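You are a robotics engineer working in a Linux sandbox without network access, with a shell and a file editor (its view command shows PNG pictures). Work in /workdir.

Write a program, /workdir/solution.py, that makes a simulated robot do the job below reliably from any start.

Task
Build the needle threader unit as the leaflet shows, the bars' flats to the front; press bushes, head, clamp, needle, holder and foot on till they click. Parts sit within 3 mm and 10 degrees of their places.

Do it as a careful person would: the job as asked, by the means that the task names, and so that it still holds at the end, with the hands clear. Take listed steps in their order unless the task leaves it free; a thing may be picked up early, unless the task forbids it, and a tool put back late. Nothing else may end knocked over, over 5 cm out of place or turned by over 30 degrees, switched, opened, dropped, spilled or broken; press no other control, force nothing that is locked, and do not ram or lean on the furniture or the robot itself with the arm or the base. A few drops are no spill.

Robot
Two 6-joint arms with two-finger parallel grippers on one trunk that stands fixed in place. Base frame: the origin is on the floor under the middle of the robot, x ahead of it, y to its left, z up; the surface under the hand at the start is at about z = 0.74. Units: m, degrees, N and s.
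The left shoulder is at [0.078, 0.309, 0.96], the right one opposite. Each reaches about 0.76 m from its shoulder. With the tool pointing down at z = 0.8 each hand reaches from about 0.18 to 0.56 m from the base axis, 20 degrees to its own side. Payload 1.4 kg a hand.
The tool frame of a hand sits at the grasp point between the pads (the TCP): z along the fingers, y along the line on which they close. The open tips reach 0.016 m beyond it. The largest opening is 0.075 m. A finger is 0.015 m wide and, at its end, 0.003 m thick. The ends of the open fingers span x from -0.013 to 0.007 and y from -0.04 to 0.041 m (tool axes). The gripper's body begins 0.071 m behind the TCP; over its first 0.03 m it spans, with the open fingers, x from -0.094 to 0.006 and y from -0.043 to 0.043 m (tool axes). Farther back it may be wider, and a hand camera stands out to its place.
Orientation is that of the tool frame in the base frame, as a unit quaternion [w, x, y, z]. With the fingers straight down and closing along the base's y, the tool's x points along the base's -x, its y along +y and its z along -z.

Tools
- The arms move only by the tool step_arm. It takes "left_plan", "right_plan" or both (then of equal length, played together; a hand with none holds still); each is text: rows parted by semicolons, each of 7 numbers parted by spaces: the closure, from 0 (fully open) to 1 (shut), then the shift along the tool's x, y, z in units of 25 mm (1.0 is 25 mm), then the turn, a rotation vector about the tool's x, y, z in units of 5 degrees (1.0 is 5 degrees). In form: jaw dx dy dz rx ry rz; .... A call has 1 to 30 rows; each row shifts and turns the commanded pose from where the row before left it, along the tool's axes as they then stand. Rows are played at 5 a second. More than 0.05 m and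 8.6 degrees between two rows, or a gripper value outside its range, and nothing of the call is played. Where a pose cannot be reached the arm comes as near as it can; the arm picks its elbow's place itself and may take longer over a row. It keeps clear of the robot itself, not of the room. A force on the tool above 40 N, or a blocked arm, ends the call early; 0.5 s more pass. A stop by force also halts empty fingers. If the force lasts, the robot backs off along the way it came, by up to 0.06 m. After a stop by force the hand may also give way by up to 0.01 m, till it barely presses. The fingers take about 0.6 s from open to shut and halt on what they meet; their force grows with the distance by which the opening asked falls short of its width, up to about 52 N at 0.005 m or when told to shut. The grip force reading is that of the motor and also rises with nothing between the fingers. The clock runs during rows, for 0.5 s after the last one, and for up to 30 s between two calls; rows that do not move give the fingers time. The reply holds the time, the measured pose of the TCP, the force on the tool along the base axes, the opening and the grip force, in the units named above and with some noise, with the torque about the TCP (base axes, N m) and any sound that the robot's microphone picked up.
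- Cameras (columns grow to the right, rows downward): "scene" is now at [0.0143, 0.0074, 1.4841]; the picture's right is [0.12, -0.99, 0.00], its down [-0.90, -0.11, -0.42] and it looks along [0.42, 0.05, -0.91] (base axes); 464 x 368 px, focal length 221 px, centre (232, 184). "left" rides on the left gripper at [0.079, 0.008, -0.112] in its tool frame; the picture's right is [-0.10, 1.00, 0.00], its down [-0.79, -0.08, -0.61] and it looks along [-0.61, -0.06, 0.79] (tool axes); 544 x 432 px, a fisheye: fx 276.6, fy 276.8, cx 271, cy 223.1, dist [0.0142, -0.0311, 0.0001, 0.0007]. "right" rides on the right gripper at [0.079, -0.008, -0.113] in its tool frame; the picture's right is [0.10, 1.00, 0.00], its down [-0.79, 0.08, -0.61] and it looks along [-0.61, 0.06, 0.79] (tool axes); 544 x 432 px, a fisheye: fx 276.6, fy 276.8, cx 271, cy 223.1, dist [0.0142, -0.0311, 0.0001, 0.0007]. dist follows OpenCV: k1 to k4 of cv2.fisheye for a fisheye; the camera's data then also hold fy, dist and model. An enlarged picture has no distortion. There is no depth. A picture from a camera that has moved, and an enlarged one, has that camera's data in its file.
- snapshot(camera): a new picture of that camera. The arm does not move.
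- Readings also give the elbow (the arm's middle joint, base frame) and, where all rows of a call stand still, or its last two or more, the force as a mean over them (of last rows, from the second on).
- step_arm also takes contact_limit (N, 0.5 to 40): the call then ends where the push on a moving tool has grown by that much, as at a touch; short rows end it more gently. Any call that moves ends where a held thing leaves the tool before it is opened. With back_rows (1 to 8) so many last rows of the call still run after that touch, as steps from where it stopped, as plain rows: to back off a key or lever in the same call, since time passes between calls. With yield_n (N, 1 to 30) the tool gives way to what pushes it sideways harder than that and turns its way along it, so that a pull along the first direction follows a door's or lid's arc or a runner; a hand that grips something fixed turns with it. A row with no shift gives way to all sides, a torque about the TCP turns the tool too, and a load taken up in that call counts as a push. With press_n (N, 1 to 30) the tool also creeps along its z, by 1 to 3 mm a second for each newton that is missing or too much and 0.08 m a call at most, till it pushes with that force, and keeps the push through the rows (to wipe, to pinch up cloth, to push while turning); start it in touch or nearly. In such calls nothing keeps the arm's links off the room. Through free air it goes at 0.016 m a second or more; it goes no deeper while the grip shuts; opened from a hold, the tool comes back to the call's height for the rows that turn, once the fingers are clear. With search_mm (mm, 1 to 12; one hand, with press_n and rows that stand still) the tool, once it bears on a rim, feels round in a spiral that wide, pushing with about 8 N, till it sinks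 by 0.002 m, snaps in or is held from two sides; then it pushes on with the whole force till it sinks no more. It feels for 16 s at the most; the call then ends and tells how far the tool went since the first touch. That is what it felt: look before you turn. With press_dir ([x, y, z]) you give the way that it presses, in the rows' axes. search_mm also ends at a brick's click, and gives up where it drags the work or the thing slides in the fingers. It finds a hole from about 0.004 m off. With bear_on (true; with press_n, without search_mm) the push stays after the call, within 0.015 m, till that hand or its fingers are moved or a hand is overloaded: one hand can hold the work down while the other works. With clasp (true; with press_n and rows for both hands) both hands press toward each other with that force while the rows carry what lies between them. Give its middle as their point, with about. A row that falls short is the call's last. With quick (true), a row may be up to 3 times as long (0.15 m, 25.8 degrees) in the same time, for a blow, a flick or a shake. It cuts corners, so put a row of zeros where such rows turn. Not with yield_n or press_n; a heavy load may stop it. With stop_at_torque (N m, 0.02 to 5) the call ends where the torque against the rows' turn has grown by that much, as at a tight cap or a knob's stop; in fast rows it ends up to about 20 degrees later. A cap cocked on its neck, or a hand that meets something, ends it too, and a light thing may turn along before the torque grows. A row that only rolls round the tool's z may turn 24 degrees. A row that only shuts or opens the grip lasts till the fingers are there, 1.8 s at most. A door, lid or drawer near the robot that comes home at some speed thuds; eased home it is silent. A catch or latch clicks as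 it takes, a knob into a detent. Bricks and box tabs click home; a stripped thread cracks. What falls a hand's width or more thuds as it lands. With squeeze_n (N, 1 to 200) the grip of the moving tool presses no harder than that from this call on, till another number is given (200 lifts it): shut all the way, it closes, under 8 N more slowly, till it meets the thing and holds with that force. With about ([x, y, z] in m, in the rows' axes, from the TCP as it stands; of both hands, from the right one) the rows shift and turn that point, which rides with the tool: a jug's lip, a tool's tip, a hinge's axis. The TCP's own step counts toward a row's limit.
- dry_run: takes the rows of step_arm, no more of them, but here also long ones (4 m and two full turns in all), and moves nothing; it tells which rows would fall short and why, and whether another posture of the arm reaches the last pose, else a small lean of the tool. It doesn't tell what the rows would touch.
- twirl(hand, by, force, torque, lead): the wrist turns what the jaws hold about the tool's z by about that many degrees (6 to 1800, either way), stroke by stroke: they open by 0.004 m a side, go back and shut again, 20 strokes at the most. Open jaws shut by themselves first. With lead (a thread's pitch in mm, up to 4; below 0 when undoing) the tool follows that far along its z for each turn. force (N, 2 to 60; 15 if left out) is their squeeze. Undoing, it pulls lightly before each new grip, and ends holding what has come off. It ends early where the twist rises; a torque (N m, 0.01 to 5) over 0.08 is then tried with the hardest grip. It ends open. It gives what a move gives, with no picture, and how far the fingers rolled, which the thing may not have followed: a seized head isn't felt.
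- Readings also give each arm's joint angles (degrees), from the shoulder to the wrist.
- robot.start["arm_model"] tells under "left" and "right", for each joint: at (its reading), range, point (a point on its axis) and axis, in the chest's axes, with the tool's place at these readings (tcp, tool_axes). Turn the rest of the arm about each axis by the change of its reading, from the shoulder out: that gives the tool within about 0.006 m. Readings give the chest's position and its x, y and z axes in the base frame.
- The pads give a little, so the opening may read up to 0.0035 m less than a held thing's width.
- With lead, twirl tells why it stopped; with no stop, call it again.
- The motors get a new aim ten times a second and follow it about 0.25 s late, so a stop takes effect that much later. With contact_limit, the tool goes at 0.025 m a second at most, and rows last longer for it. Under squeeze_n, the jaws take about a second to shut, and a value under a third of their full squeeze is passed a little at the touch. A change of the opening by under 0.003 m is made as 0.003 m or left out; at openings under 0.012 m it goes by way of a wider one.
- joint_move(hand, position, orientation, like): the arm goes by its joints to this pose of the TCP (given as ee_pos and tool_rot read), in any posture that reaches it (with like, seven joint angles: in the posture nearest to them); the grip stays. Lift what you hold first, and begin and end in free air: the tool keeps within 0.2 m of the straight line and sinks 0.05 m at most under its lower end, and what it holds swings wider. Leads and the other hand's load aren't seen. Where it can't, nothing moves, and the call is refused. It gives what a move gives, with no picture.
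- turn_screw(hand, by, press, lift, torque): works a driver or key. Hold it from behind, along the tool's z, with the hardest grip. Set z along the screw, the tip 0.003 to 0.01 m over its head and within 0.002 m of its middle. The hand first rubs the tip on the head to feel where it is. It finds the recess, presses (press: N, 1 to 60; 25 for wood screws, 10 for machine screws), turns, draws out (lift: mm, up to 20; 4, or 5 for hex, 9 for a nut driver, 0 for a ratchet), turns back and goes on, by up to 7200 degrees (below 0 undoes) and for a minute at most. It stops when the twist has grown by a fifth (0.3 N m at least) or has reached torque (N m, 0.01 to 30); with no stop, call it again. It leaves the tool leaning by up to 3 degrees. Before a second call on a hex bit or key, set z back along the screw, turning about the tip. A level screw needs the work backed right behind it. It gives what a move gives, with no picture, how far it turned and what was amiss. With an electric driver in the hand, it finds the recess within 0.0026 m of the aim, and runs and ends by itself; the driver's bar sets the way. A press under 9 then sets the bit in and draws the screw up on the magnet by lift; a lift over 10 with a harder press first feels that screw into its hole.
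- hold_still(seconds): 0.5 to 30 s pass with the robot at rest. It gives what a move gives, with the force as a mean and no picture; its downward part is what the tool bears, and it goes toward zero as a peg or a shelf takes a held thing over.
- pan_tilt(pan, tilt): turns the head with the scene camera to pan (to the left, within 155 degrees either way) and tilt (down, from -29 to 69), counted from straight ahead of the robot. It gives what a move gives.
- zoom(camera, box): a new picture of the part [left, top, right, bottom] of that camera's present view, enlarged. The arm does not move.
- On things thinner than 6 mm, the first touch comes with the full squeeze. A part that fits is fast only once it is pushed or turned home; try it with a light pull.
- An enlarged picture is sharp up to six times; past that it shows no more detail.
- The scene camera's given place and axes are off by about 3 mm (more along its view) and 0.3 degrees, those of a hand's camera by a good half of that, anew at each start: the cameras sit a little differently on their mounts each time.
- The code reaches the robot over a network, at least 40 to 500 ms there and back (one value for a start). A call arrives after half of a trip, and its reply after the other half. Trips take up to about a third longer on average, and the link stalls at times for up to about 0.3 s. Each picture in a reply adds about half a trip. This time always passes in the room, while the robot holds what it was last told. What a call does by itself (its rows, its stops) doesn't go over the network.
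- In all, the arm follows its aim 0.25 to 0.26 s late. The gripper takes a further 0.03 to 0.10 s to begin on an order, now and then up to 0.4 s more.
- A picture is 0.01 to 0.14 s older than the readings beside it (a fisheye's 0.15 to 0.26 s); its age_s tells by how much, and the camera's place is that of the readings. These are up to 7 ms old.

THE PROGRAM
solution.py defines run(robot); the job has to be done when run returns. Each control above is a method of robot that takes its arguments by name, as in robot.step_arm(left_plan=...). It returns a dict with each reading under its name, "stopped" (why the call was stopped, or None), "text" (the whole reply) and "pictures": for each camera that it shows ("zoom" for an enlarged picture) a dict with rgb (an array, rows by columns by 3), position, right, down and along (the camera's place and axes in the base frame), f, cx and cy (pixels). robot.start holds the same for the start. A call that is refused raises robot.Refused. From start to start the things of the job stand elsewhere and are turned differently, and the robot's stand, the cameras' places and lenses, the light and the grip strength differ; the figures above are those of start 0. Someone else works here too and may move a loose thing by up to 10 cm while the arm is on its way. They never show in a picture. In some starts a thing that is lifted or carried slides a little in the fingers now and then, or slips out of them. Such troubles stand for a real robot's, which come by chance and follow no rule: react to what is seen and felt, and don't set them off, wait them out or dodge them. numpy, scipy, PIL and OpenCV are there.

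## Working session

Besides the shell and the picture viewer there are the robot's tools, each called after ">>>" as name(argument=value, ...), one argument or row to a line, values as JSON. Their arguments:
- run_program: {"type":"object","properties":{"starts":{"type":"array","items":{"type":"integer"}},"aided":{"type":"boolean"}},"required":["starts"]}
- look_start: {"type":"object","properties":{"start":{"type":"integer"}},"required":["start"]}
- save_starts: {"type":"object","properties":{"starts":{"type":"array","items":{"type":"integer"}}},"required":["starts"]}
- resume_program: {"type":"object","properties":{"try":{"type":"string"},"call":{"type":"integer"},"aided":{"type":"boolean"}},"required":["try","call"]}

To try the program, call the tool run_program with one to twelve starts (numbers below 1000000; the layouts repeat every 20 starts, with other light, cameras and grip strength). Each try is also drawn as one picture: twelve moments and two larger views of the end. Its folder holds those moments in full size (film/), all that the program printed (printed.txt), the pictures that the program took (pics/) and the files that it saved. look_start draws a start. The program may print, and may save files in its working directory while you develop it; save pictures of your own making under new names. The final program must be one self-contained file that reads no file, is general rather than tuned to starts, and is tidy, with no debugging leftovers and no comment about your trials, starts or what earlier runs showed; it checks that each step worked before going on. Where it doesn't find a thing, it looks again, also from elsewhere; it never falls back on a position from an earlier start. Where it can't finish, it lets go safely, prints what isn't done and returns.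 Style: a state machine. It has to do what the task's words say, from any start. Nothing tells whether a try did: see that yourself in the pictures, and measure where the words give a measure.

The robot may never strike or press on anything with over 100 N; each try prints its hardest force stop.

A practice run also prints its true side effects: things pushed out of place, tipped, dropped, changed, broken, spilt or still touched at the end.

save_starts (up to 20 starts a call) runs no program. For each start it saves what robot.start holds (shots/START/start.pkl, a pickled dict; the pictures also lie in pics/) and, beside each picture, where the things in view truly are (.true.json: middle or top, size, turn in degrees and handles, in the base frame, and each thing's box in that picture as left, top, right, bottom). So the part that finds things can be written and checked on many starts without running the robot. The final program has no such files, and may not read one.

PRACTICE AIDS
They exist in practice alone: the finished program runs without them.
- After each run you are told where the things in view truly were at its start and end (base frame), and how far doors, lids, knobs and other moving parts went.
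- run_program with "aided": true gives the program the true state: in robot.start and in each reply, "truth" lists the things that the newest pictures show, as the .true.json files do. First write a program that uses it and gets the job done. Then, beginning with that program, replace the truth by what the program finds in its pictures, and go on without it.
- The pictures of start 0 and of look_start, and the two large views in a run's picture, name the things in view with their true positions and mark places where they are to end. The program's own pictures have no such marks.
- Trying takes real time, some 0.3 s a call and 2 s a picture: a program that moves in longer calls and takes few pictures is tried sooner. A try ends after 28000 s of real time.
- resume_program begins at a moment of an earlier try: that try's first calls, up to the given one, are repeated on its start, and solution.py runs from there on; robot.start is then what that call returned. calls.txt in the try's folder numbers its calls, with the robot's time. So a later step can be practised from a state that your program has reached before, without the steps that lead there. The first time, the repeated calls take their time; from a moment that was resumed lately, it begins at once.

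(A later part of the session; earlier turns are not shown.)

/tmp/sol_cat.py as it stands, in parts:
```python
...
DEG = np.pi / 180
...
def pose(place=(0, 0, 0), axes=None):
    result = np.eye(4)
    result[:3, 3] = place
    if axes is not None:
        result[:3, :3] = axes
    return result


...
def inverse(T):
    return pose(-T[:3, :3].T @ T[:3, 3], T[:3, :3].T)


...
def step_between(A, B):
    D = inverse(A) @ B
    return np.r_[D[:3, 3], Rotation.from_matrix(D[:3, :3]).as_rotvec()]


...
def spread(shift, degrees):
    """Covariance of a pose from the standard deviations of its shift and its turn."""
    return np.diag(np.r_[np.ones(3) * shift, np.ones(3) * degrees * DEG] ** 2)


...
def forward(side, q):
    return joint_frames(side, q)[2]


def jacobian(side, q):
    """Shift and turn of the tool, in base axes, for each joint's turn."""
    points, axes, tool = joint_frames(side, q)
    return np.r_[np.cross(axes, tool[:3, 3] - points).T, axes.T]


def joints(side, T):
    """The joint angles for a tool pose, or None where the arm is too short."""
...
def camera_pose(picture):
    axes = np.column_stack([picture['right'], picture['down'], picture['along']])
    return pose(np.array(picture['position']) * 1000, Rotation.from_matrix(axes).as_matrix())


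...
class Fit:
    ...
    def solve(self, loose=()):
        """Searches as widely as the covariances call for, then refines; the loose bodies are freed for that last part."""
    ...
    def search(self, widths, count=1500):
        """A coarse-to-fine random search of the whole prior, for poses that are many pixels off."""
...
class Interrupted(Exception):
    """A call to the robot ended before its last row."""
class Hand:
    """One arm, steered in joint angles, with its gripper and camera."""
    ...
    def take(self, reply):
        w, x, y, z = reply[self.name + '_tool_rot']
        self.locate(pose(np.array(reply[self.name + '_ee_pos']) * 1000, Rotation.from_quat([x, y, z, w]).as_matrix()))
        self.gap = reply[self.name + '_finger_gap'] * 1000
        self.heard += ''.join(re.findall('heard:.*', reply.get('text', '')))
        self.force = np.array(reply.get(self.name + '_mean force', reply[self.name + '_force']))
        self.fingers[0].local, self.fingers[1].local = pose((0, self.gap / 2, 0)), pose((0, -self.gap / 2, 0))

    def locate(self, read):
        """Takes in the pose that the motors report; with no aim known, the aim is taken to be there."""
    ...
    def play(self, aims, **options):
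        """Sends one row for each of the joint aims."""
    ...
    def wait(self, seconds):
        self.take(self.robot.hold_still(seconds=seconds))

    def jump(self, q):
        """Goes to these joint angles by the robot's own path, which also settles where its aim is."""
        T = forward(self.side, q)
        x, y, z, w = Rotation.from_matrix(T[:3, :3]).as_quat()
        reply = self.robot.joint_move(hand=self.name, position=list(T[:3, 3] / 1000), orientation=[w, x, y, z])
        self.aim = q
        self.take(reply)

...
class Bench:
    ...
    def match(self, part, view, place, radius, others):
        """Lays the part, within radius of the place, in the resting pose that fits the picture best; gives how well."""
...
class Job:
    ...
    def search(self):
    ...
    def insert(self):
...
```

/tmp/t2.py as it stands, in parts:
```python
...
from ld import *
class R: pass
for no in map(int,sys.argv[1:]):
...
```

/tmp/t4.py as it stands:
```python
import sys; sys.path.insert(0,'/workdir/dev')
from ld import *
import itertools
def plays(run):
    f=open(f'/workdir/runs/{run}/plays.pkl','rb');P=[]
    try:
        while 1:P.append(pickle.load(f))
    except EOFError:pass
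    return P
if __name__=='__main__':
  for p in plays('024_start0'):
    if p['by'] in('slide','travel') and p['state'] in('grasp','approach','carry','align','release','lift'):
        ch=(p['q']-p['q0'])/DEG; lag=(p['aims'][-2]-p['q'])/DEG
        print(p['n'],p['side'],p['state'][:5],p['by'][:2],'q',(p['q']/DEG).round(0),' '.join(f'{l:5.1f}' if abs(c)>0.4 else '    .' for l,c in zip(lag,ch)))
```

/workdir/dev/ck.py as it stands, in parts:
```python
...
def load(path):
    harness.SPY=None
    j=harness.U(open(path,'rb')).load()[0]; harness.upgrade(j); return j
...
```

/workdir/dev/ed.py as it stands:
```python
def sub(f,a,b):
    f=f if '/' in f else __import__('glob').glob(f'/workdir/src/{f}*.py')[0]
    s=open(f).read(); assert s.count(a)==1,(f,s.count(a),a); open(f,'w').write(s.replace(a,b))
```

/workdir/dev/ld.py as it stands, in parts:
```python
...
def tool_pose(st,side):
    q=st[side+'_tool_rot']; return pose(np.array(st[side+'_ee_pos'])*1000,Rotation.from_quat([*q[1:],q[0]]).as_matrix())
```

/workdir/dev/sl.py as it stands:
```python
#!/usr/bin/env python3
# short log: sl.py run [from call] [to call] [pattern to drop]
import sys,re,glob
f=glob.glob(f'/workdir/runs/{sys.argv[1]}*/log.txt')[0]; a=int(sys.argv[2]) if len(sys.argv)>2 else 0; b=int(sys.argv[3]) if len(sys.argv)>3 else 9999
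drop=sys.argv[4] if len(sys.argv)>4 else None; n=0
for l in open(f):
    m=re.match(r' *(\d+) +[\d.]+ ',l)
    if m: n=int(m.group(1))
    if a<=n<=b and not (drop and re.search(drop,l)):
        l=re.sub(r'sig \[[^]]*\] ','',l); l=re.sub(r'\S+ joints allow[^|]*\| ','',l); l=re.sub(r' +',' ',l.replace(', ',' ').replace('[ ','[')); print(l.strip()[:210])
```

```bash
cd /workdir; grep -B1 "out of reach" runs/030*/raw.txt | cut -c1-500; cat dev/exp3.py; python3 dev/sl.py 030 | cut -c1-200 | head -60
```

```text
105 step_arm 0000 0.00000 0.00000 0.00000 0.00000 0.00000; 0.70667 0.00000 0.00000 0.00000 0.00000 0.00000 0.00000; 0.70667 0.00000 0.00000 0.00000 0.00000 0.00000 0.00000'}
   left hand out of reach, approached as far as the arm can: row 1 (row 1: the arm can't take that pose from this posture; short by 0.0 m and 3.0 degrees) | left joints allow a turn about the tool's z of: [120.0, -120.0] | heard: snap
--
152 step_arm 0.00171 -0.10980 -0.03383 -0.50410 0.04387; 1.00000 0.80969 0.00500 -0.02303 -0.00100 0.18405 0.00487; 1.00000 0.00000 0.00000 0.00000 0.00000 0.00000 0.00000'}
   left hand out of reach, approached as far as the arm can: row 2 (row 2: joint 4 at its end (1 is at the shoulder); short by 0.02 m and 1.0 degrees) | left joints allow a turn about the tool's z of: [20.0, -20.0]
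--
172 step_arm 8 0.00470 -0.14518 0.01001 0.96426 0.11852; 1.00000 1.26698 0.00470 -0.14518 0.01001 0.96426 0.11852; 1.00000 1.26698 0.00470 -0.14518 0.01001 0.96426 0.11852'}
   left hand out of reach, approached as far as the arm can: row 3 (row 3: joint 4 at its end (1 is at the shoulder); short by 0.024 m and 3.0 degrees) | left joints allow a turn about the tool's z of: [20.0, -20.0]
import sys; sys.path.insert(0,'/workdir/dev')
import harness
from harness import *
def patch(job):
    log=harness.log; R=harness.SPY; cnt=[0]
    def shot(j,tag):
        h,p=j.hand,j.part; loc=p.local; keep=copy.deepcopy(h.errors)
        Image.fromarray(h.view(h.lens.box_round(j.bench.seat_place(p,10),80)).rgb).save(f'z{R.n}.png')
        view=h.view(h.lens.box_round([j.bench.seat_place(p,8),carry(j.bench.frame.world(),(0,5,96))],130))
        T0=h.tool.local; h.tool.cov=spread(4,1); p.cov=spread(1,2)
        bodies=[b for b in j.bench.things() if view.takes_in(b)]
        f=Fit([view],bodies,bodies+h.screens,[h.tool,p]); f.search([6,3]); f.refine([3,2,1.5,1,1])
        W=inverse(j.bench.frame.world())@p.world()
        log('  SEEN',tag,'off',W[:3,3]-p.seat[:3,3],'tilt',W[:2,2]/DEG,'hand',deg(step_between(T0,h.tool.local)).round(1),'inhand',deg(step_between(loc,p.local)).round(1),[(t['centre'][2],t['tilt']) for t in R.truth if 'bush' in t['name']])
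        p.local=loc; h.tool.local=T0
    def press(j):
        hand,part=j.hand,j.part; base=hand.q; cnt[0]+=1; pt=part.local[:3,3]; hand.heard=''
        shot(j,'0')
        for force in (8,16,21,24,27,30,33):
            if hand.clicked(): break
            hand.play([base+hand.pushing(pt,force)]*3)
            if force in(21,27,33): shot(j,force)
        if not hand.clicked():
            b=hand.aim
            for joint in (3,4,5):
                for sg in (1,-1):
                    if not hand.clicked(): log('rock',joint,sg); hand.play([b+np.eye(6)[joint]*sg*2.5*DEG]*2+[b])
        shot(j,'end')
        a=hand.aim; hand.play([a+(base-a)*s for s in np.linspace(0.15,0.85,6)])
        log('open'); hand.open_to(22); hand.play([base]); log('grip'); hand.grip(200)
        if cnt[0]>=4: return None
        j.misses=0
        return j.back_off
    Job.press=lambda j:(harness.NOW.__setitem__(0,'press'),press(j))[1]
def run(robot):
    harness.main(robot,resume='/workdir/runs/028_start105/ck/0080_press_rear_bush.pkl',patch=patch)
82 136.1 SEEN 0 off [-0.14 0.2 1.6 ] tilt [-0.21 -0.45] hand [0.4 -0.2 0.2 -0. 0. 0.1] inhand [0.1 0.2 0.2 0.1 -0.1 -0.5] [(0.85 0) (0.761 0)]
83 138.8 push depth 1.0 xy [0.4 1.1] tilt [-0. -0.2] M [0.02 -0.02 0.02] F [-0.28 -0.04 5.12]
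84 140.2 push depth 0.2 xy [-0.3 0.3] tilt [-0.2 -0.3] M [-0.01 0.02 0. ] F [0.76 -0.9 12.89]
85 141.5 push depth -0.4 xy [-0.7 0.5] tilt [0.1 -0.3] M [0.06 -0.02 -0.01] F [0.91 -1.24 18.04]
87 141.5 SEEN 21 off [-0.28 0.41 1.33] tilt [-0.24 -0.38] hand [-0.4 0.2 -1.4 -0.2 -0.2 0.1] inhand [0. 0.1 0.1 0. -0. 0.4] [(0.85 0) (0.761 0)]
88 144.0 push depth -2.0 xy [-1.4 0.9] tilt [0.3 -0.5] M [-0.03 0.16 0.01] F [-0.01 -0.18 21.25]
89 145.3 push depth -2.5 xy [-1.8 1.3] tilt [0.3 -0.5] M [-0.12 0.11 -0.02] F [-0.94 0.76 24.64]
91 145.3 SEEN 27 off [-0.63 0.71 0.82] tilt [0.09 -0.41] hand [-2.4 0.5 -2.3 -0.3 -0.5 0.1] inhand [-0. 0.7 0.5 0.2 0.2 0. ] [(0.849 0) (0.761 0)]
92 147.7 push depth -5.6 xy [-3.5 2.2] tilt [0.6 -0.9] M [-0.07 0.18 0. ] F [0.32 -0.39 26.46]
93 149.2 push depth -8.2 xy [-4. 2.3] tilt [0.9 -1. ] M [-0.08 0.18 0. ] F [0.35 -0.5 28.18]
95 149.2 SEEN 33 off [-1.32 0.87 -0.9 ] tilt [-1.51 -1.09] hand [-5.1 0.9 -7.4 -0.3 -1.3 0. ] inhand [-0.4 1.2 -1.2 -0.4 -1.5 -0.3] [(0.849 0) (0.761 0)]
95 149.2 rock 3 1
96 151.6 push depth -8.1 xy [-4.3 2.3] tilt [1. -1.1] M [-0.07 0.15 -0.01] F [0.4 0.2 27.6]
96 151.6 rock 3 -1
97 153.0 push depth -7.9 xy [-4.1 1.7] tilt [1. -1.1] M [-0.14 0.16 0.01] F [1.6 -1.8 29.7]
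97 153.0 rock 4 1
98 154.3 push depth -8.2 xy [-4.1 2.5] tilt [1. -1.1] M [-0.16 0.15 0.01] F [-0.5 -1.2 29.1]
98 154.3 rock 4 -1
99 155.7 push depth -8.2 xy [-4. 2.5] tilt [1. -1.1] M [-0.06 0.16 0.08] F [0.4 -0.7 29.4]
99 155.7 rock 5 1
100 157.1 push depth -8.1 xy [-3.9 2.6] tilt [1.1 -1.2] M [-0.08 0.14 -0.03] F [-0.3 -0.8 27.5]
100 157.1 rock 5 -1
101 158.4 push depth -8.0 xy [-4.8 1.7] tilt [1. -1.1] M [-0.1 0.15 0.02] F [0.2 0.2 28.8]
103 158.4 SEEN end off [-0.32 0.58 0.46] tilt [-0.21 -0.59] hand [-5.5 2.2 -7.2 -0.4 -1.3 -0.1] inhand [0.1 0.2 0.2 0. -0.2 -1.1] [(0.849 0) (0.761 0)]
104 161.5 push depth 0.1 xy [-0.9 0.2] tilt [0. -0.3] M [-0.02 0. 0. ] F [-0.8 -0.4 7. ]
104 161.5 open
105 163.5 !! step_arm None left hand out of reach approached as far as the arm can: row 1 (row 1: the arm can't take that pose from this posture; short by 0.0 m and 3.0 degrees) | heard: snap
105 163.5 push depth 1.1 xy [-0.4 0.1] tilt [0. -0.3] M [0. 0.01 -0.01] F [-0.39 0.18 0.28]
106 164.5 push depth 0.9 xy [0.4 0.8] tilt [-1.5 1. ] M [0.02 0.13 0.03] F [3.4 -3.2 3.4]
106 164.5 grip
107 166.8 push depth 0.9 xy [0.9 1. ] tilt [-1.7 1.2] M [0.03 0.1 0. ] F [2.82 -2.66 3.79]
107 166.8 BACK_OFF rear bush gap 14.5 off [0.95 0.98 0.87] tilt [-1.69 1.23] yaw 45.8
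108 170.0 !! step_arm None heard: pop
108 170.0 slide 18 miss [0.08 0.35 -2.44 2.41 2.85 0.11] F [-1.6 -0.2 -1. ] gap 14.5
109 170.0 fit W all 0.50/2444 part 0.53/88 left [0.8 -0.0 -0.3 -0.0 0.2 0.1] rear bush [-0.1 0.1 -0.2 0.2 0.0 0.0]
109 170.0 true rear bush [-0.2 -0.7 -0.4] yaw 116/46 tilt 4/5
109 170.0 MOVED front bush [198.6 123.3 108.5] yaw 116/-113 tilt 4/74 [418. -8. 869.]
109 170.0 alt part 0.53/92 [-0.1 0.1 -0.8 2.2 0.0 -0.1]
110 170.0 fit Z all 0.65/1295 part 0.75/160 left [0.0 -0.4 0.5 -0.1 -0.0 0.0] rear bush [-0.2 0.4 -0.3 1.4 0.4 -0.1]
110 170.0 true rear bush [0.1 -0.4 0. ] yaw 116/46 tilt 4/4
110 170.0 alt part 0.69/161 [-0.2 0.7 -0.2 1.9 0.5 -0.0]
# real 77
110 170.0 ALIGN rear bush gap 14.5 off [1.41 -1.05 20.59] tilt [-3.21 2.88] yaw 45.5 hold [-0.21 0.91 0.22 1.32 0.45 0.34]
111 174.3 slide 6 miss [1.8 -3.21 2.72 1.81 2.19 -0.45] F [-2.5 1.6 -0.6] gap 14.5
112 175.8 nudge [0. 0.12 -0.34 0. 0. -1.28] [-0.01 -1.59 3.62 -4.58 -0.04 -1.53]
113 177.1 nudge [0. -0.39 0. 0.6 0. 0. ] [-0.05 -3.52 4.29 -3.76 -0.05 0.05]
114 178.5 nudge [0. 0.76 0. 0. 0. 0.19] [-0.07 -0.17 3.49 -3.97 -0.14 0.01]
115 179.8 nudge [0. -0.71 0. 0.31 0. 0.25] [0.01 -1.89 3.59 -3.96 -0.01 0.04]
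116 181.2 nudge [0. 0. -1.14 1.5 0. 0.06] [0.05 -1.53 2.99 -3.38 0.12 0.05]
117 182.5 nudge [0. 0. -1.11 1.5 0. 0. ] [-0.03 -1.01 2.04 -2.39 -0.11 0.06]
118 183.9 nudge [0. -0. -1.08 1.5 0. -0.05] [0.14 -0.97 2.08 -2.5 -0.04 -0.35]
119 185.2 nudge [0. -0. -1.05 1.5 0. -0.41] [-0.01 -0.99 2.09 -2.54 0.04 -0.3 ]
120 186.7 nudge [0. -0. -1.03 1.5 0. -0.2 ] [-0.08 -1.02 2.18 -2.7 -0.2 -0.39]
121 188.0 nudge [0. -0. -1.01 1.5 0. -0.08] [-0.12 -0.85 1.85 -2.31 -0.08 -0.32]
122 189.4 nudge [0. -0. -0.99 1.5 -0.06 0. ] [0.06 -0.8 1.82 -2.36 0.03 -0.07]
123 190.8 nudge [0. -0. -0.98 1.5 0. 0.1 ] [-0.18 -0.77 1.97 -2.72 -0.28 -0.1 ]
124 192.1 nudge [0. 0. -0.95 1.5 -0.06 0. ] [0.03 -0.86 2.19 -2.91 0.06 -0.12]
125 193.6 nudge [0. 0. -0.94 1.5 -0.05 0. ] [0.14 -0.54 1.51 -2.17 -0.04 -0.08]
125 193.6 settle [0.6 -2.2 1.7 1.8 2.2 -0.5] 14 -> [-1.2 0.8 6.2 17.6 18.9 -3.4]
126 193.6 fit Z all 0.67/972 part 0.72/133 left [1.1 -0.2 -0.4 0.2 0.1 0.1] rear bush [-0.1 0.4 -0.6 3.7 0.1 0.2]
```

```bash
cd /workdir; cat > /tmp/t5.py <<'E'
import sys; sys.path.insert(0,'/tmp')
from t4 import *
import matplotlib
E
python3 -c "import matplotlib" 2>&1; cat dev/plot.py; cat > /tmp/t5.py <<'E'
import sys; sys.path.insert(0,'/tmp')
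from t4 import *
P=[p for p in plays('028_start104') if p['by']=='nudge' and p['side']==-1]
print(len(P))
for p in P[:75]:
    print(p['n'],p['state'][:5],(p['q0'][1:4]/DEG).round(0),'a0',((p['a0']-p['q0'])[1:4]/DEG).round(1),'tug',((p['aims'][0]-p['q0'])[:5]/DEG).round(1),'got',((p['q']-p['q0'])[:5]/DEG).round(1),'%.1f'%(p['t']-p['t0']))
E
python3 /tmp/t5.py | sed 's/  */ /g; s/\[ /[/g'
```

```text
Traceback (most recent call last):
  File "<string>", line 1, in <module>
    import matplotlib
ModuleNotFoundError: No module named 'matplotlib'
import numpy as np, cv2
COL=[(200,30,30),(20,140,20),(30,30,220),(200,130,0),(150,0,150),(0,150,150),(90,90,90)]
def panel(series,title='',W=500,H=300,dots=True):
    im=np.full((H,W,3),255,np.uint8)
    X=np.concatenate([np.asarray(s[0],float) for s in series]);Y=np.concatenate([np.asarray(s[1],float) for s in series])
    x0,x1,y0,y1=X.min(),X.max()+1e-9,Y.min(),Y.max()+1e-9
    f=lambda x,y:(int(40+(x-x0)/(x1-x0)*(W-50)),int(H-20-(y-y0)/(y1-y0)*(H-40)))
    for a,b,ax in ((x0,x1,0),(y0,y1,1)):
        st=10**np.floor(np.log10((b-a)/3)); st*=(1 if (b-a)/st<8 else 2 if (b-a)/st<16 else 5)
        for v in np.arange(np.ceil(a/st)*st,b,st):
            if ax: cv2.line(im,f(x0,v),f(x1,v),(225,225,225)); cv2.putText(im,f'{v:.3g}' if abs(v)>1e-9 else '0',(2,f(x0,v)[1]+4),0,0.35,(0,0,0))
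            else: cv2.line(im,f(v,y0),f(v,y1),(225,225,225)); cv2.putText(im,f'{v:.3g}' if abs(v)>1e-9 else '0',(f(v,y0)[0]-8,H-5),0,0.35,(0,0,0))
    for k,s in enumerate(series):
        pts=[f(x,y) for x,y in zip(s[0],s[1])]; c=COL[k%7][::-1]
        if len(s)<3: cv2.polylines(im,[np.array(pts)],False,c,1,cv2.LINE_AA)
        if dots:
            for p in pts: cv2.circle(im,p,2,c,-1)
    cv2.putText(im,title,(45,14),0,0.45,(0,0,0)); return im
def grid(ps,cols,path):
    while len(ps)%cols: ps.append(np.zeros_like(ps[0]))
    cv2.imwrite(path,np.vstack([np.hstack(ps[i:i+cols]) for i in range(0,len(ps),cols)]))
129
136 grasp [34. 95. 5.] a0 [0.4 -0.3 -0.5] tug [1.1 0. 0. 0. 0. ] got [0.2 0. -0.1 0.1 0.1] 1.2
138 grasp [37. 93. 5.] a0 [0.6 -0. -0.7] tug [0. 2.3 0. 0. 1.8] got [-0. 0.2 0.2 -0.2 0.2] 1.1
147 align [46. 52. 37.] a0 [-1. 0.3 -0.7] tug [0. 0. -2. 0. -2.4] got [-0. 0.1 -0.3 0.2 -0.7] 1.1
148 align [46. 51. 38.] a0 [-0.1 0.1 -0.2] tug [0. 0. -1.8 0. 0. ] got [0. -0.1 -0.6 -0.3 0. ] 1.2
149 align [46. 51. 37.] a0 [0.1 0.4 0.3] tug [0. 0. 2.4 0. 0. ] got [0.1 0.2 0.7 0.3 0. ] 1.2
150 align [46. 51. 38.] a0 [-0.2 0. -0.3] tug [0. 0. -1.8 0. 0. ] got [-0. -0.2 -1. -0.1 -0. ] 1.3
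151 align [46. 50. 37.] a0 [0.2 0.7 0.1] tug [0. 0. 2.5 0. 0. ] got [-0.1 0. -0.1 0.1 -0. ] 1.1
152 align [46. 50. 38.] a0 [-0. 0.8 -0.1] tug [0. 0. 3.2 0. 0. ] got [-0.1 0.1 0.3 0.1 -0.1] 1.2
153 align [46. 51. 38.] a0 [-0.1 0.5 -0.1] tug [0. 0. 3. 0. 0.] got [0.1 0.1 0.7 0.2 0.2] 1.2
154 align [46. 51. 38.] a0 [-0.1 -0.3 -0.2] tug [0. 0. -1.5 0. 0. ] got [-0.1 0.1 -1.1 0.2 -0.2] 1.1
155 align [46. 50. 38.] a0 [-0.1 0.6 -0.2] tug [0. 0. 2.8 0. 0. ] got [-0. -0.1 0.6 -0.1 0. ] 1.2
156 align [46. 51. 38.] a0 [0.1 -0.2 0.1] tug [0. 0. -1. 0. 0.] got [0. -0. -0.5 -0.1 -0.1] 1.2
157 align [46. 50. 38.] a0 [0. 0.4 0.1] tug [0. 0. 2.8 0. 0. ] got [0. -0.1 1.3 -0.2 0.2] 1.2
158 align [46. 51. 38.] a0 [0.1 -0.7 0.2] tug [0. 0. -1.3 0. 0. ] got [0. 0.1 -0.2 0.1 -0.1] 1.1
159 align [46. 51. 38.] a0 [-0.1 -0.3 -0.1] tug [0. 2.4 -1.6 0. 0. ] got [0.1 0.6 -0.9 0.2 0.2] 1.2
160 align [47. 50. 38.] a0 [-0.5 0.4 -0.2] tug [0. -3.1 0. 0. 0. ] got [0.1 -0. -0.8 0.1 -0.1] 1.2
162 align [47. 50. 38.] a0 [-0.1 0.7 -0.1] tug [0. -3.5 2.6 0. 0. ] got [-0.1 0.1 -1.7 0.8 -0.2] 1.5
163 align [47. 48. 39.] a0 [-0.3 2.4 -0.8] tug [0. 2. 4.6 0. 0. ] got [-0.3 0.6 1. -0.2 -0.1] 1.5
164 align [47. 49. 39.] a0 [-0.5 0.3 0.2] tug [0. -4.4 3.8 0. -2.3] got [0.1 -0.1 0.5 -0. -0.7] 1.2
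165 align [47. 50. 39.] a0 [-0.4 0.1 0. ] tug [0. -5. 3.3 0. 0. ] got [-0.1 -0.1 0.2 0.3 -0.1] 1.2
166 align [47. 50. 39.] a0 [-0.3 -0.1 -0.3] tug [0. -4.8 -1.3 0. 0. ] got [0.1 -0.8 -0.1 -0.1 0.1] 1.5
167 align [46. 50. 39.] a0 [0.6 -0.3 0.1] tug [0. 2.1 -1.2 0. 0. ] got [-0. 0.1 -0.1 0.1 -0. ] 1.2
168 align [46. 50. 39.] a0 [0.4 -0. -0.1] tug [0. 2.7 -1.2 0. 0. ] got [-0. 0.1 0.2 -0.2 -0.1] 1.2
170 align [47. 50. 39.] a0 [0.3 -0.4 0.3] tug [0. 2.5 0. 0. 2.2] got [0. 0.5 -0.2 0.2 0.3] 1.5
171 align [47. 50. 39.] a0 [-0.3 0.2 -0.2] tug [0. -4.4 0. 0. 1.9] got [0.3 -0.8 0.1 -0.1 0.4] 1.5
172 align [46. 50. 39.] a0 [0.6 -0.1 0.1] tug [0. 2.7 0. 0. 2.2] got [-0. 0.9 -0.1 -0.1 0.3] 1.2
173 align [47. 50. 39.] a0 [-0.4 0.1 0.1] tug [0. -4.1 0. 0. 0. ] got [-0.2 -0. -0.1 0.3 -0.1] 1.2
174 align [47. 50. 39.] a0 [-0.3 0.1 -0.3] tug [0. -4.4 -1.7 0. 0. ] got [-0.1 -1. 0.9 -0.3 -0. ] 1.5
175 align [46. 50. 39.] a0 [0.9 -1.1 0.3] tug [0. 2.5 -3.1 0. 0. ] got [-0.1 0.1 -0.2 0.1 0.1] 1.2
176 align [46. 50. 39.] a0 [0.5 -0.5 -0.1] tug [0. 3.1 -3.6 0. 0. ] got [-0. 0.2 -0.1 0. -0.1] 1.2
177 align [46. 50. 39.] a0 [0.3 -0.5 -0. ] tug [0. 3.2 -4.1 0. 0. ] got [0. 0.9 -2.1 0.1 -0. ] 1.2
178 align [47. 48. 39.] a0 [-0.6 1.5 -0.1] tug [0. -4.2 4.6 0. 0. ] got [-0. -0.5 3.4 -1.1 -0.2] 1.1
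179 align [47. 52. 38.] a0 [-0. -2.1 1.1] tug [0. -4.4 -3.1 0. 0. ] got [0.1 -0.6 -0.4 0.2 -0.2] 1.6
180 align [46. 51. 38.] a0 [-0. -0.1 -0.2] tug [0. 0. -3. 0. 0.] got [0. 0.1 -0.5 0.2 0.1] 1.2
181 align [46. 51. 38.] a0 [-0.1 0.1 -0.2] tug [0. 0. -2.7 0. 0. ] got [-0.1 -0.2 -0.5 -0.4 -0.1] 1.1
182 align [46. 50. 38.] a0 [0.2 0.4 0.4] tug [0. 0. 2.8 0. 0. ] got [0. 0.1 0.4 0.2 0. ] 1.2
183 align [46. 50. 38.] a0 [-0.1 0.4 -0.2] tug [0. 0. 2.3 0. 0. ] got [0. -0.2 0.7 -0.4 0. ] 1.2
185 align [46. 51. 38.] a0 [0.1 -0.3 0.2] tug [0. -3.7 0. 0. 0. ] got [0. -0.1 0.1 -0. -0.1] 1.5
186 align [46. 51. 38.] a0 [0. -0.1 0. ] tug [0. 0. -2.4 0. 0. ] got [0. 0. -0. -0. 0.] 1.1
187 align [46. 51. 38.] a0 [-0. -0.1 0. ] tug [0. 0. -2.7 0. 0. ] got [-0. 0. -1.6 0.1 -0.2] 1.2
188 align [46. 49. 38.] a0 [-0. 1.5 -0.1] tug [0. 0. 3.3 0. 0. ] got [0. 0.1 0.1 0.2 0.1] 1.2
189 align [46. 49. 38.] a0 [-0.1 1.2 -0.2] tug [0. 0. 3.9 0. 0. ] got [0.1 -0.1 1.4 -0.1 -0. ] 1.2
190 align [46. 51. 38.] a0 [0.1 -0.4 0.1] tug [0. 0. -2. 0. 0.] got [-0.1 -0. 0. -0. -0.1] 1.1
191 align [46. 51. 38.] a0 [0. -0.3 0. ] tug [0. 0. -2.3 0. 0. ] got [-0. 0. -0.1 0. -0. ] 1.2
192 align [46. 51. 38.] a0 [-0. -0.1 -0. ] tug [0. 0. -2.4 0. 0. ] got [-0. 0. -0.1 0. 0.2] 1.2
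193 align [46. 51. 38.] a0 [-0. -0. -0.] tug [0. 0. 0. 0. 0.] got [-0.1 -0.1 0.2 -0.1 -0.1] 1.1
204 align [46. 52. 37.] a0 [-1.8 1.3 -1.3] tug [0. -4. 0. 0. 0.] got [-0.2 0.2 -0.8 0.2 -0.2] 1.2
205 align [46. 51. 37.] a0 [-0.5 0.8 -0.2] tug [0. -4.9 3.1 0. -2. ] got [0.1 0.2 -0.4 0.3 -0.3] 1.2
206 align [46. 51. 37.] a0 [-0.6 0.9 -0.3] tug [0. -5.5 3.7 0. 0. ] got [-0.2 -0.6 1. -0.5 -0.1] 1.1
207 align [46. 52. 37.] a0 [0.2 -0.5 0.5] tug [0. -5.1 3. 0. -2. ] got [0. -0.3 0.6 0.1 -0.5] 1.2
208 align [45. 52. 37.] a0 [0.1 -0.4 -0.1] tug [0. 2.5 -2.8 0. 0. ] got [0.1 0.9 -1.6 0.3 0.3] 1.2
209 align [46. 51. 37.] a0 [-0.7 1.1 -0.3] tug [0. -5.3 3.3 0. 0. ] got [0.1 -0.3 0.6 -0.5 -0.1] 1.1
210 align [46. 52. 37.] a0 [-0.1 -0. 0.5] tug [0. -5.3 3.2 0. 0. ] got [-0.3 -0.5 0.9 0.1 -0.2] 1.2
211 align [46. 52. 37.] a0 [0.1 -0.4 -0.1] tug [0. 0. -1.9 0. 0. ] got [0. 0.1 -0.7 0.1 -0.1] 1.2
212 align [46. 52. 37.] a0 [-0.1 0.4 -0.1] tug [0. 0. 2.6 0. 0. ] got [0. 0. 0. 0.1 0. ] 1.1
214 align [45. 52. 37.] a0 [0.2 -0.3 0.2] tug [0. 0. 0. 0. 0.] got [-0. 0.1 -0.2 0.1 -0.2] 1.5
215 align [46. 52. 37.] a0 [-0.1 0.2 -0.1] tug [0. 0. 0. 0. 0.] got [-0. -0.1 0.2 -0.2 -0. ] 1.2
216 align [45. 52. 37.] a0 [0.1 -0.2 0.2] tug [0. 0. 2.9 0. 0. ] got [0.1 0.1 -0.1 0.2 0.1] 1.2
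217 align [46. 52. 37.] a0 [-0.1 0.3 -0.2] tug [0. 0. 0. 0. 0.] got [-0. 0. -0.1 0.1 -0.1] 1.2
228 align [45. 52. 37.] a0 [-1.2 1. -1.1] tug [0. 0. 0. 0. -2.] got [-0.3 -0. 0.2 -0.2 -0.4] 1.2
229 align [45. 53. 37.] a0 [0. -0.2 0.2] tug [0. 0. 0. 0. -2.2] got [0.1 -0.1 0.2 -0.2 -0.6] 1.2
231 align [45. 53. 36.] a0 [0. -0.1 0. ] tug [0. 0. 0. 0. 0.] got [-0.1 0.1 -0.2 0.1 -0.3] 1.5
242 align [46. 50. 37.] a0 [-1.4 1.6 -1.2] tug [0. 0. 3.6 0. 0. ] got [-0.1 0.2 -0.3 0.2 -0.1] 1.2
243 align [46. 50. 38.] a0 [-0.2 0.7 -0.2] tug [0. 0. 3.5 0. -1.9] got [0. -0.1 0.2 -0.1 -0.1] 1.2
244 align [46. 50. 38.] a0 [0.1 0.1 0.1] tug [0. 0. 3.4 0. 0. ] got [-0. -0.1 1. -0. 0.1] 1.1
245 align [46. 51. 38.] a0 [0.1 -0.7 0. ] tug [0. 0. -1.9 0. 0. ] got [-0.1 0. -1.1 0.1 -0.1] 1.2
246 align [46. 50. 38.] a0 [-0. 0.5 -0.1] tug [0. 0. 3.1 0. 0. ] got [0.1 -0.1 0.7 -0.1 0.1] 1.2
247 align [46. 51. 37.] a0 [0.1 -0.4 0.1] tug [0. 0. -1.2 0. 0. ] got [-0. -0. 0. -0. 0.1] 1.1
248 align [46. 51. 37.] a0 [0. -0.2 0. ] tug [0. 0. -1.6 0. 0. ] got [0.1 0.2 -0.6 0.1 -0. ] 1.2
249 align [46. 50. 38.] a0 [-0.2 0.5 -0.1] tug [0. 0. 2.8 0. 0. ] got [-0.1 -0.1 0.4 0.2 -0. ] 1.2
250 align [46. 51. 38.] a0 [0.1 -0.1 -0.2] tug [0. 2. -1.4 0. 0. ] got [-0. 0.2 -0.3 -0.1 -0.1] 1.1
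252 align [46. 51. 38.] a0 [0. -0.2 0.2] tug [0. 0. -1.2 0. 0. ] got [0. 0.1 -0.1 -0. -0. ] 1.5
253 align [46. 51. 38.] a0 [-0.1 0. 0. ] tug [0. 0. 0. 0. 0.] got [0. 0. -0.1 0.1 -0.1] 1.2
254 align [46. 50. 38.] a0 [-0. 0.1 -0.1] tug [0. 0. 0. 0. 0.] got [-0. 0.1 -0.2 0.1 0. ] 1.2
272 align [45. 53. 35.] a0 [-1.3 2.3 -0.7] tug [0. 2.2 3.2 0. 0. ] got [0.2 0.3 -0. 0.2 0.1] 1.3
```

```bash
cd /workdir; grep -c "jump(hand.q)" runs/028_start104/cat.py; for s in 101 110 104; do grep '# real' runs/028_start$s/log.txt | tail -1; done; cat > dev/summ.py <<'E'
#!/usr/bin/env python3
# one line per part: hand, calls, nudges, states of note, true error at align and after release
import sys,re,glob
short=len(sys.argv)>2
for f in sorted(glob.glob(f'/workdir/runs/{sys.argv[1]}*/log.txt')):
    rows=[]; cur=None; state=''; real=''
    for l in open(f):
        if l.startswith('# real'): real=l.split()[-1]
        m=re.match(r' *(\d+) +[\d.]+ +(.*)',l)
        if not m:
            if 'Error' in l and cur: cur['notes'].append(l.strip()[:60])
            continue
        n,t=int(m.group(1)),m.group(2); w=t.split()[0]
        if w=='CHOOSE' or cur is None: cur=dict(n=n,name='-',hand='',nud=0,notes=[],tr='',end=n,low=1); rows.append(cur)
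        cur['end']=n
        if w.isupper() and w not in('MOVED','TROUBLE','LOST'): state=w
        if w=='APPROACH':
            g=re.match(r'APPROACH (.*) (left|right) \((\S+), (\S+)\) \((\S+), (\S+)\)',t); cur['name']=g.group(1); cur['hand']+=f'{g.group(2)[0]}{g.group(3)}>{g.group(5)}/{g.group(6)} '
        elif w=='nudge': cur['nud']+=1
        elif w in('BACK_OFF','RECOVER','FINISH','REGRIP','SET_DOWN','LOST','GIVE_UP','TURN_OVER','WATCH') or w=='SEARCH' and len(rows)>2: cur['notes'].append(f'{w.lower()}@{n}')
        elif w=='TROUBLE': cur['notes'].append('T:'+t[8:50])
        elif w=='wiggle': cur['notes'].append('w')
        elif w=='!!' and 'heard' in t: cur['notes'].append('<'+t.split('heard:')[1].split('|')[0].strip()[:14]+'>')
        elif w=='!!' and 'out of reach' in t: cur['notes'].append(f'OOR@{n}')
        elif w in('true','MOVED') and state in('CARRY','ALIGN') and cur['name'] in t: cur['tr']=re.sub(r' +',' ',re.search(r'\[.*?\]',t).group(0))
    print(f.split('/')[3],'calls',rows[-1]['end'],'real',real)
    for r in rows[1:]:
        plain=[x for x in r['notes'] if x not in('w','<snap>')]
        if not short or plain or r['end']-r['n']>75: print(f"  {r['n']:4d} {r['name'][:12]:12s} {r['hand']} c{r['end']-r['n']} n{r['nud']} {'' if short else r['tr']} {' '.join(r['notes'])}"[:260])
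E
python3 dev/summ.py 028_start101; python3 dev/summ.py 028_start110
```

```text
1
# real 1885
# real 2209
# real 1707
028_start101 calls 864 real 1885
    28 rear bush    l15>-30/20 l29>-30/12  c123 n18 [ 1.2 0. -1.8] back_off@86 back_off@106 w back_off@125 <snap>
   151 front bush   l15>-15/20  c41 n7 [ 1. 1. -1.4] w <snap>
   192 presser bar  r32>32/40  c36 n6 [ 0.3 -0.1 -0.4] 
   228 needle bar   l-16>-16/40  c35 n5 [ 1.1 0.1 -1.3] <pop> <snap>
   263 shaft        l0>0/30  c33 n7 [ 1.6 0.5 -0.9] 
   296 presser spri l-45>-15/20  c51 n22 [ 0.8 0.4 -1.3] 
   347 return sprin l0>-90/35  c31 n6 [ 1.4 0.2 -1.5] 
   378 oil ring     l-45>0/40  c43 n16 [ 1.3 0.8 -1.6] 
   421 lever        l0>0/35  c30 n6 [ 1.7 0.8 -1.7] 
   451 presser coll r30>30/35  c32 n5 [ 0.9 0.3 -1.4] 
   483 stop collar  l15>-60/25  c45 n18 [ 1.6 1. -1. ] 
   528 head         l-90>-90/30  c68 n25 [ 1.7 0.4 -1.7] w w w back_off@563 w w w <snap>
   596 clamp        l0>0/20  c43 n12 [ 1.4 0.1 -2. ] <snap>
   639 needle       l-90>-90/20  c39 n10 [ 1.6 1. -0.4] <snap>
   678 holder       l0>0/20  c43 n12 [ 0.6 0.6 -1.1] w w w <snap>
   721 foot         l0>0/30  c143 n32 [ 0.9 0.3 -1.3] back_off@757 back_off@774 back_off@794 back_off@812 back_off@837 back_off@864 finish@864
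028_start110 calls 1025 real 2209
    28 rear bush    l-29>-30/16  c52 n11 [ 1.7 -0.2 4.9] w <snap>
    80 front bush   l0>-15/12 l15>-15/16  c192 n50 [1.5 0.5 4.4] search@86 w back_off@139 back_off@163 back_off@181 back_off@207 back_off@235 w <snap>
   272 presser bar  r32>32/40  c88 n45 [ 0.3 -0.2 6. ] w w w w
   360 needle bar   l-16>-16/40  c36 n5 [1.8 0.3 5.3] 
   396 shaft        l0>0/30  c55 n17 [1. 1.2 4.4] w w w back_off@431
   451 presser spri l-45>0/30  c32 n5 [0.5 0.2 5. ] 
   483 return sprin l0>-90/35  c38 n13 [0.8 0.4 4.7] 
   521 oil ring     r30>15/40  c43 n12 [0.9 0.9 4.2] 
   564 lever        l0>0/35  c34 n8 [1.5 0.9 5.2] 
   598 presser coll l-45>-30/35  c42 n15 [0.7 0.1 4.5] 
   640 stop collar  l0>-45/25  c34 n10 [0.8 0.6 4.5] 
   674 head         l-90>-90/30  c59 n24 [0.7 0.5 4.4] w w w <snap>
   733 clamp        l0>0/20  c43 n15 [ 0.6 -0.3 4.5] <snap>
   776 needle       l-8>-8/20  c34 n6 [0.7 0.7 4.8] <snap>
   810 holder       l0>0/20  c41 n7 [0.4 0.4 4.6] w w w w <snap>
   851 foot         l0>0/35  c174 n64 [0. 0.7 5. ] back_off@904 back_off@931 back_off@955 back_off@985 back_off@1005 back_off@1025 finish@1025
```

```bash
cd /workdir; cat > /tmp/t6.py <<'E'
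import sys; sys.path.insert(0,'/workdir/dev')
from ld import *
D=[]
for no in range(20):
    st=pickle.load(open(f'shots/{no}/start.pkl','rb'))
    for nm,s in(('left',1),('right',-1)):
        q=joints(s,tool_pose(st,nm))/DEG; a=np.array(st[nm+'_joint angles'])[[0,1,3,4,5,6]]
        D.append(q-a)
        if no<3: print(q,a,st[nm+'_joint angles'][2], st['chest position'],st['chest axes'])
D=np.array(D); print(D.mean(0),D.std(0)); print(D[::2].mean(0),D[1::2].mean(0))
print(st.keys()); print(st['text'][:1500])
E
python3 /tmp/t6.py
```

```text
[28.18  6.44 90.55 83.86 88.91 27.25] [-28.1   6.4  90.6  83.8  91.1 -27.3] 0.0 [0.0001, 0.0, 0.9601] [[1.0, 0.0004, 0.0], [-0.0004, 1.0, 0.0], [0.0, 0.0, 1.0]]
[26.87  8.11 93.78 77.24 88.77 26.3 ] [26.8  8.2 93.7 77.3 88.7 26.2] 0.0 [0.0001, 0.0, 0.9601] [[1.0, 0.0004, 0.0], [-0.0004, 1.0, 0.0], [0.0, 0.0, 1.0]]
[-5.86  7.92 87.91 83.4  90.84 -5.41] [ 5.8  7.9 87.9 83.4 89.2  5.5] 0.0 [-0.0001, -0.0, 0.9601] [[1.0, 0.0, 0.0], [0.0, 1.0, 0.0], [0.0, 0.0, 1.0]]
[44.72 17.09 81.98 79.71 90.71 43.68] [44.7 17.  82.1 79.6 90.7 43.7] 0.0 [-0.0001, -0.0, 0.9601] [[1.0, 0.0, 0.0], [0.0, 1.0, 0.0], [0.0, 0.0, 1.0]]
[-14.53  11.25  90.19  78.    89.39 -13.96] [14.5 11.2 90.3 77.9 90.6 14. ] 0.0 [-0.0, 0.0, 0.96] [[1.0, 0.0, 0.0], [0.0, 1.0, 0.0], [0.0, 0.0, 1.0]]
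[-26.84   6.11  96.86  78.66  90.05 -26.15] [-26.8   6.1  96.9  78.7  90.1 -26.1] 0.0 [-0.0, 0.0, 0.96] [[1.0, 0.0, 0.0], [0.0, 1.0, 0.0], [0.0, 0.0, 1.0]]
[-11.25   0.01  -0.02   0.01  -0.01 -10.86] [40.68  0.06  0.07  0.06  1.21 39.88]
[-22.52   0.01  -0.01   0.02  -0.02 -21.73] [ 0.02  0.01 -0.02  0.    0.    0.02]
dict_keys(['stopped', 'text', 'time', 'left_ee_pos', 'left_tool_rot', 'left_force', 'left_ft_torque', 'left_finger_gap', 'left_grip_force', 'left_joint angles', 'left_elbow', 'right_ee_pos', 'right_tool_rot', 'right_force', 'right_ft_torque', 'right_finger_gap', 'right_grip_force', 'right_joint angles', 'right_elbow', 'chest position', 'chest axes', 'head pan, tilt', 'pictures', 'arm_model'])
time: 0.0
left_ee_pos: [0.2874, 0.2722, 0.9892]
left_tool_rot: [0.008, 0.001, 1.0, -0.009]
left_force: [0.1, 0.3, 0.0]
left_ft_torque: [0.0, -0.03, 0.01]
left_finger_gap: 0.0751
left_grip_force: 0.1
left_joint angles: [5.4, -0.8, 0.0, 103.1, 76.6, 89.1, 5.2]
left_elbow: [0.076, 0.298, 1.2242]
right_ee_pos: [0.296, -0.3974, 0.9866]
right_tool_rot: [-0.017, 0.007, 1.0, 0.002]
right_force: [-0.1, 0.6, 0.7]
right_ft_torque: [0.0, -0.01, 0.02]
right_finger_gap: 0.0751
right_grip_force: 0.2
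right_joint angles: [-19.1, 7.0, 0.0, 96.0, 78.9, 90.5, -18.2]
right_elbow: [0.1089, -0.317, 1.2221]
chest position: [-0.0001, 0.0003, 0.9599]
chest axes: [[1.0, 0.0004, 0.0], [-0.0004, 1.0, 0.0], [0.0, 0.0, 1.0]]
head pan, tilt: [21.5, 47.8]
```

```bash
cd /workdir; cp -r src /tmp/src_before_ctx5; cat > /tmp/e1.py <<'E'
import sys; sys.path.insert(0,'/workdir/dev')
from ed import sub
sub('s5','''        w, x, y, z = reply[self.name + '_tool_rot']
        self.locate(pose(np.array(reply[self.name + '_ee_pos']) * 1000, Rotation.from_quat([x, y, z, w]).as_matrix()))
''','''        """Takes in a reply; the joint angles are coarse, so the tool's position refines them."""
        self.posture = reply[self.name + '_joint angles']
        mirror = np.array([1, 0, 0, 0, 1, 1]) * (self.side > 0)
        angles = (np.delete(self.posture, 2) * (1 - 2 * mirror) + 180 * mirror * np.eye(6)[4]) * DEG
        J, miss = jacobian(self.side, angles)[:3], np.array(reply[self.name + '_ee_pos']) * 1000 - forward(self.side, angles)[:3, 3]
        self.locate(angles + J.T @ np.linalg.solve(J @ J.T + np.eye(3) * 150 ** 2, miss))
''')
sub('s5','''    def locate(self, read):
        """Takes in the pose that the motors report; with no aim known, the aim is taken to be there."""
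        reading = joints(self.side, read)
''','''    def locate(self, reading):
        """Takes in the angles that the motors report; with no aim known, the aim is taken to be there."""
''')
sub('s5','''inverse(self.tool.local) @ read
''','''inverse(self.tool.local) @ forward(self.side, reading)
''')
sub('s5','''self.locate(camera_pose(picture) @ inverse(self.mount))''','''self.locate(joints(self.side, camera_pose(picture) @ inverse(self.mount)))''')
sub('s5','''        for first in range(0, len(rows), 30):
            plan = '; '.join(' '.join(f'{value:.5f}' for value in (self.closure, *row)) for row in rows[first:first + 30])
            reply = self.robot.step_arm(**{self.name + '_plan': plan}, **options)
            self.aim = None if reply['stopped'] else self.aim
            self.take(reply)
            if reply['stopped']:
                raise Interrupted(reply['stopped'])
''','''        astray = False
        for first in range(0, len(rows), 30):
            plan = '; '.join(' '.join(f'{value:.5f}' for value in (self.closure, *row)) for row in rows[first:first + 30])
            reply = self.robot.step_arm(**{self.name + '_plan': plan}, **options)
            self.aim = None if reply['stopped'] else self.aim
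            self.take(reply)
            if reply['stopped']:
                self.wait(0.5)
                self.jump(self.q)
                raise Interrupted(reply['stopped'])
            astray |= 'out of reach' in reply['text']
        if astray:
            self.jump(self.q)
''')
sub('s5','''orientation=[w, x, y, z])''','''orientation=[w, x, y, z], like=list(self.posture))''')
sub('s5','''        short = (change - self.q + base) * np.sign(change)
''','''        if np.abs(self.q - base - change).max() > 2.5 * DEG:
            return self.jump(self.q)
        short = (change - self.q + base) * np.sign(change)
''')
sub('s5','''    def predict(self, q):''','''    def doubt(self):
        """Allows for a knock: the board may have slid, or the arm have shifted in its play."""
        self.cov[18:, 18:] += block_diag(spread([8, 8, 0.5], [0.05, 0.05, 1]), spread(3, 0.7))

    def predict(self, q):''')
E
python3 /tmp/e1.py; sed -i 's/^class R: pass/class R: pass\nimport re/' /tmp/t2.py; cp /tmp/t2.py dev/plantest.py; cp /tmp/t4.py dev/plays.py; cat > /tmp/t6.py <<'E'
import sys; sys.path.insert(0,'/workdir/dev')
from ld import *
class R: pass
D=[]
for no in range(20):
    r=R(); r.start=st=pickle.load(open(f'shots/{no}/start.pkl','rb'))
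    for nm in('left','right'):
        h=Hand(r,nm); D.append(step_between(forward(h.side,h.q),tool_pose(st,nm))/np.repeat([1,DEG],3))
D=np.array(D); print(D.mean(0),D.std(0))
E
python3 /tmp/t6.py
```

```text
[-0.    0.01  0.    0.01  0.01 -0.01] [0.03 0.04 0.03 0.05 0.06 0.06]
```

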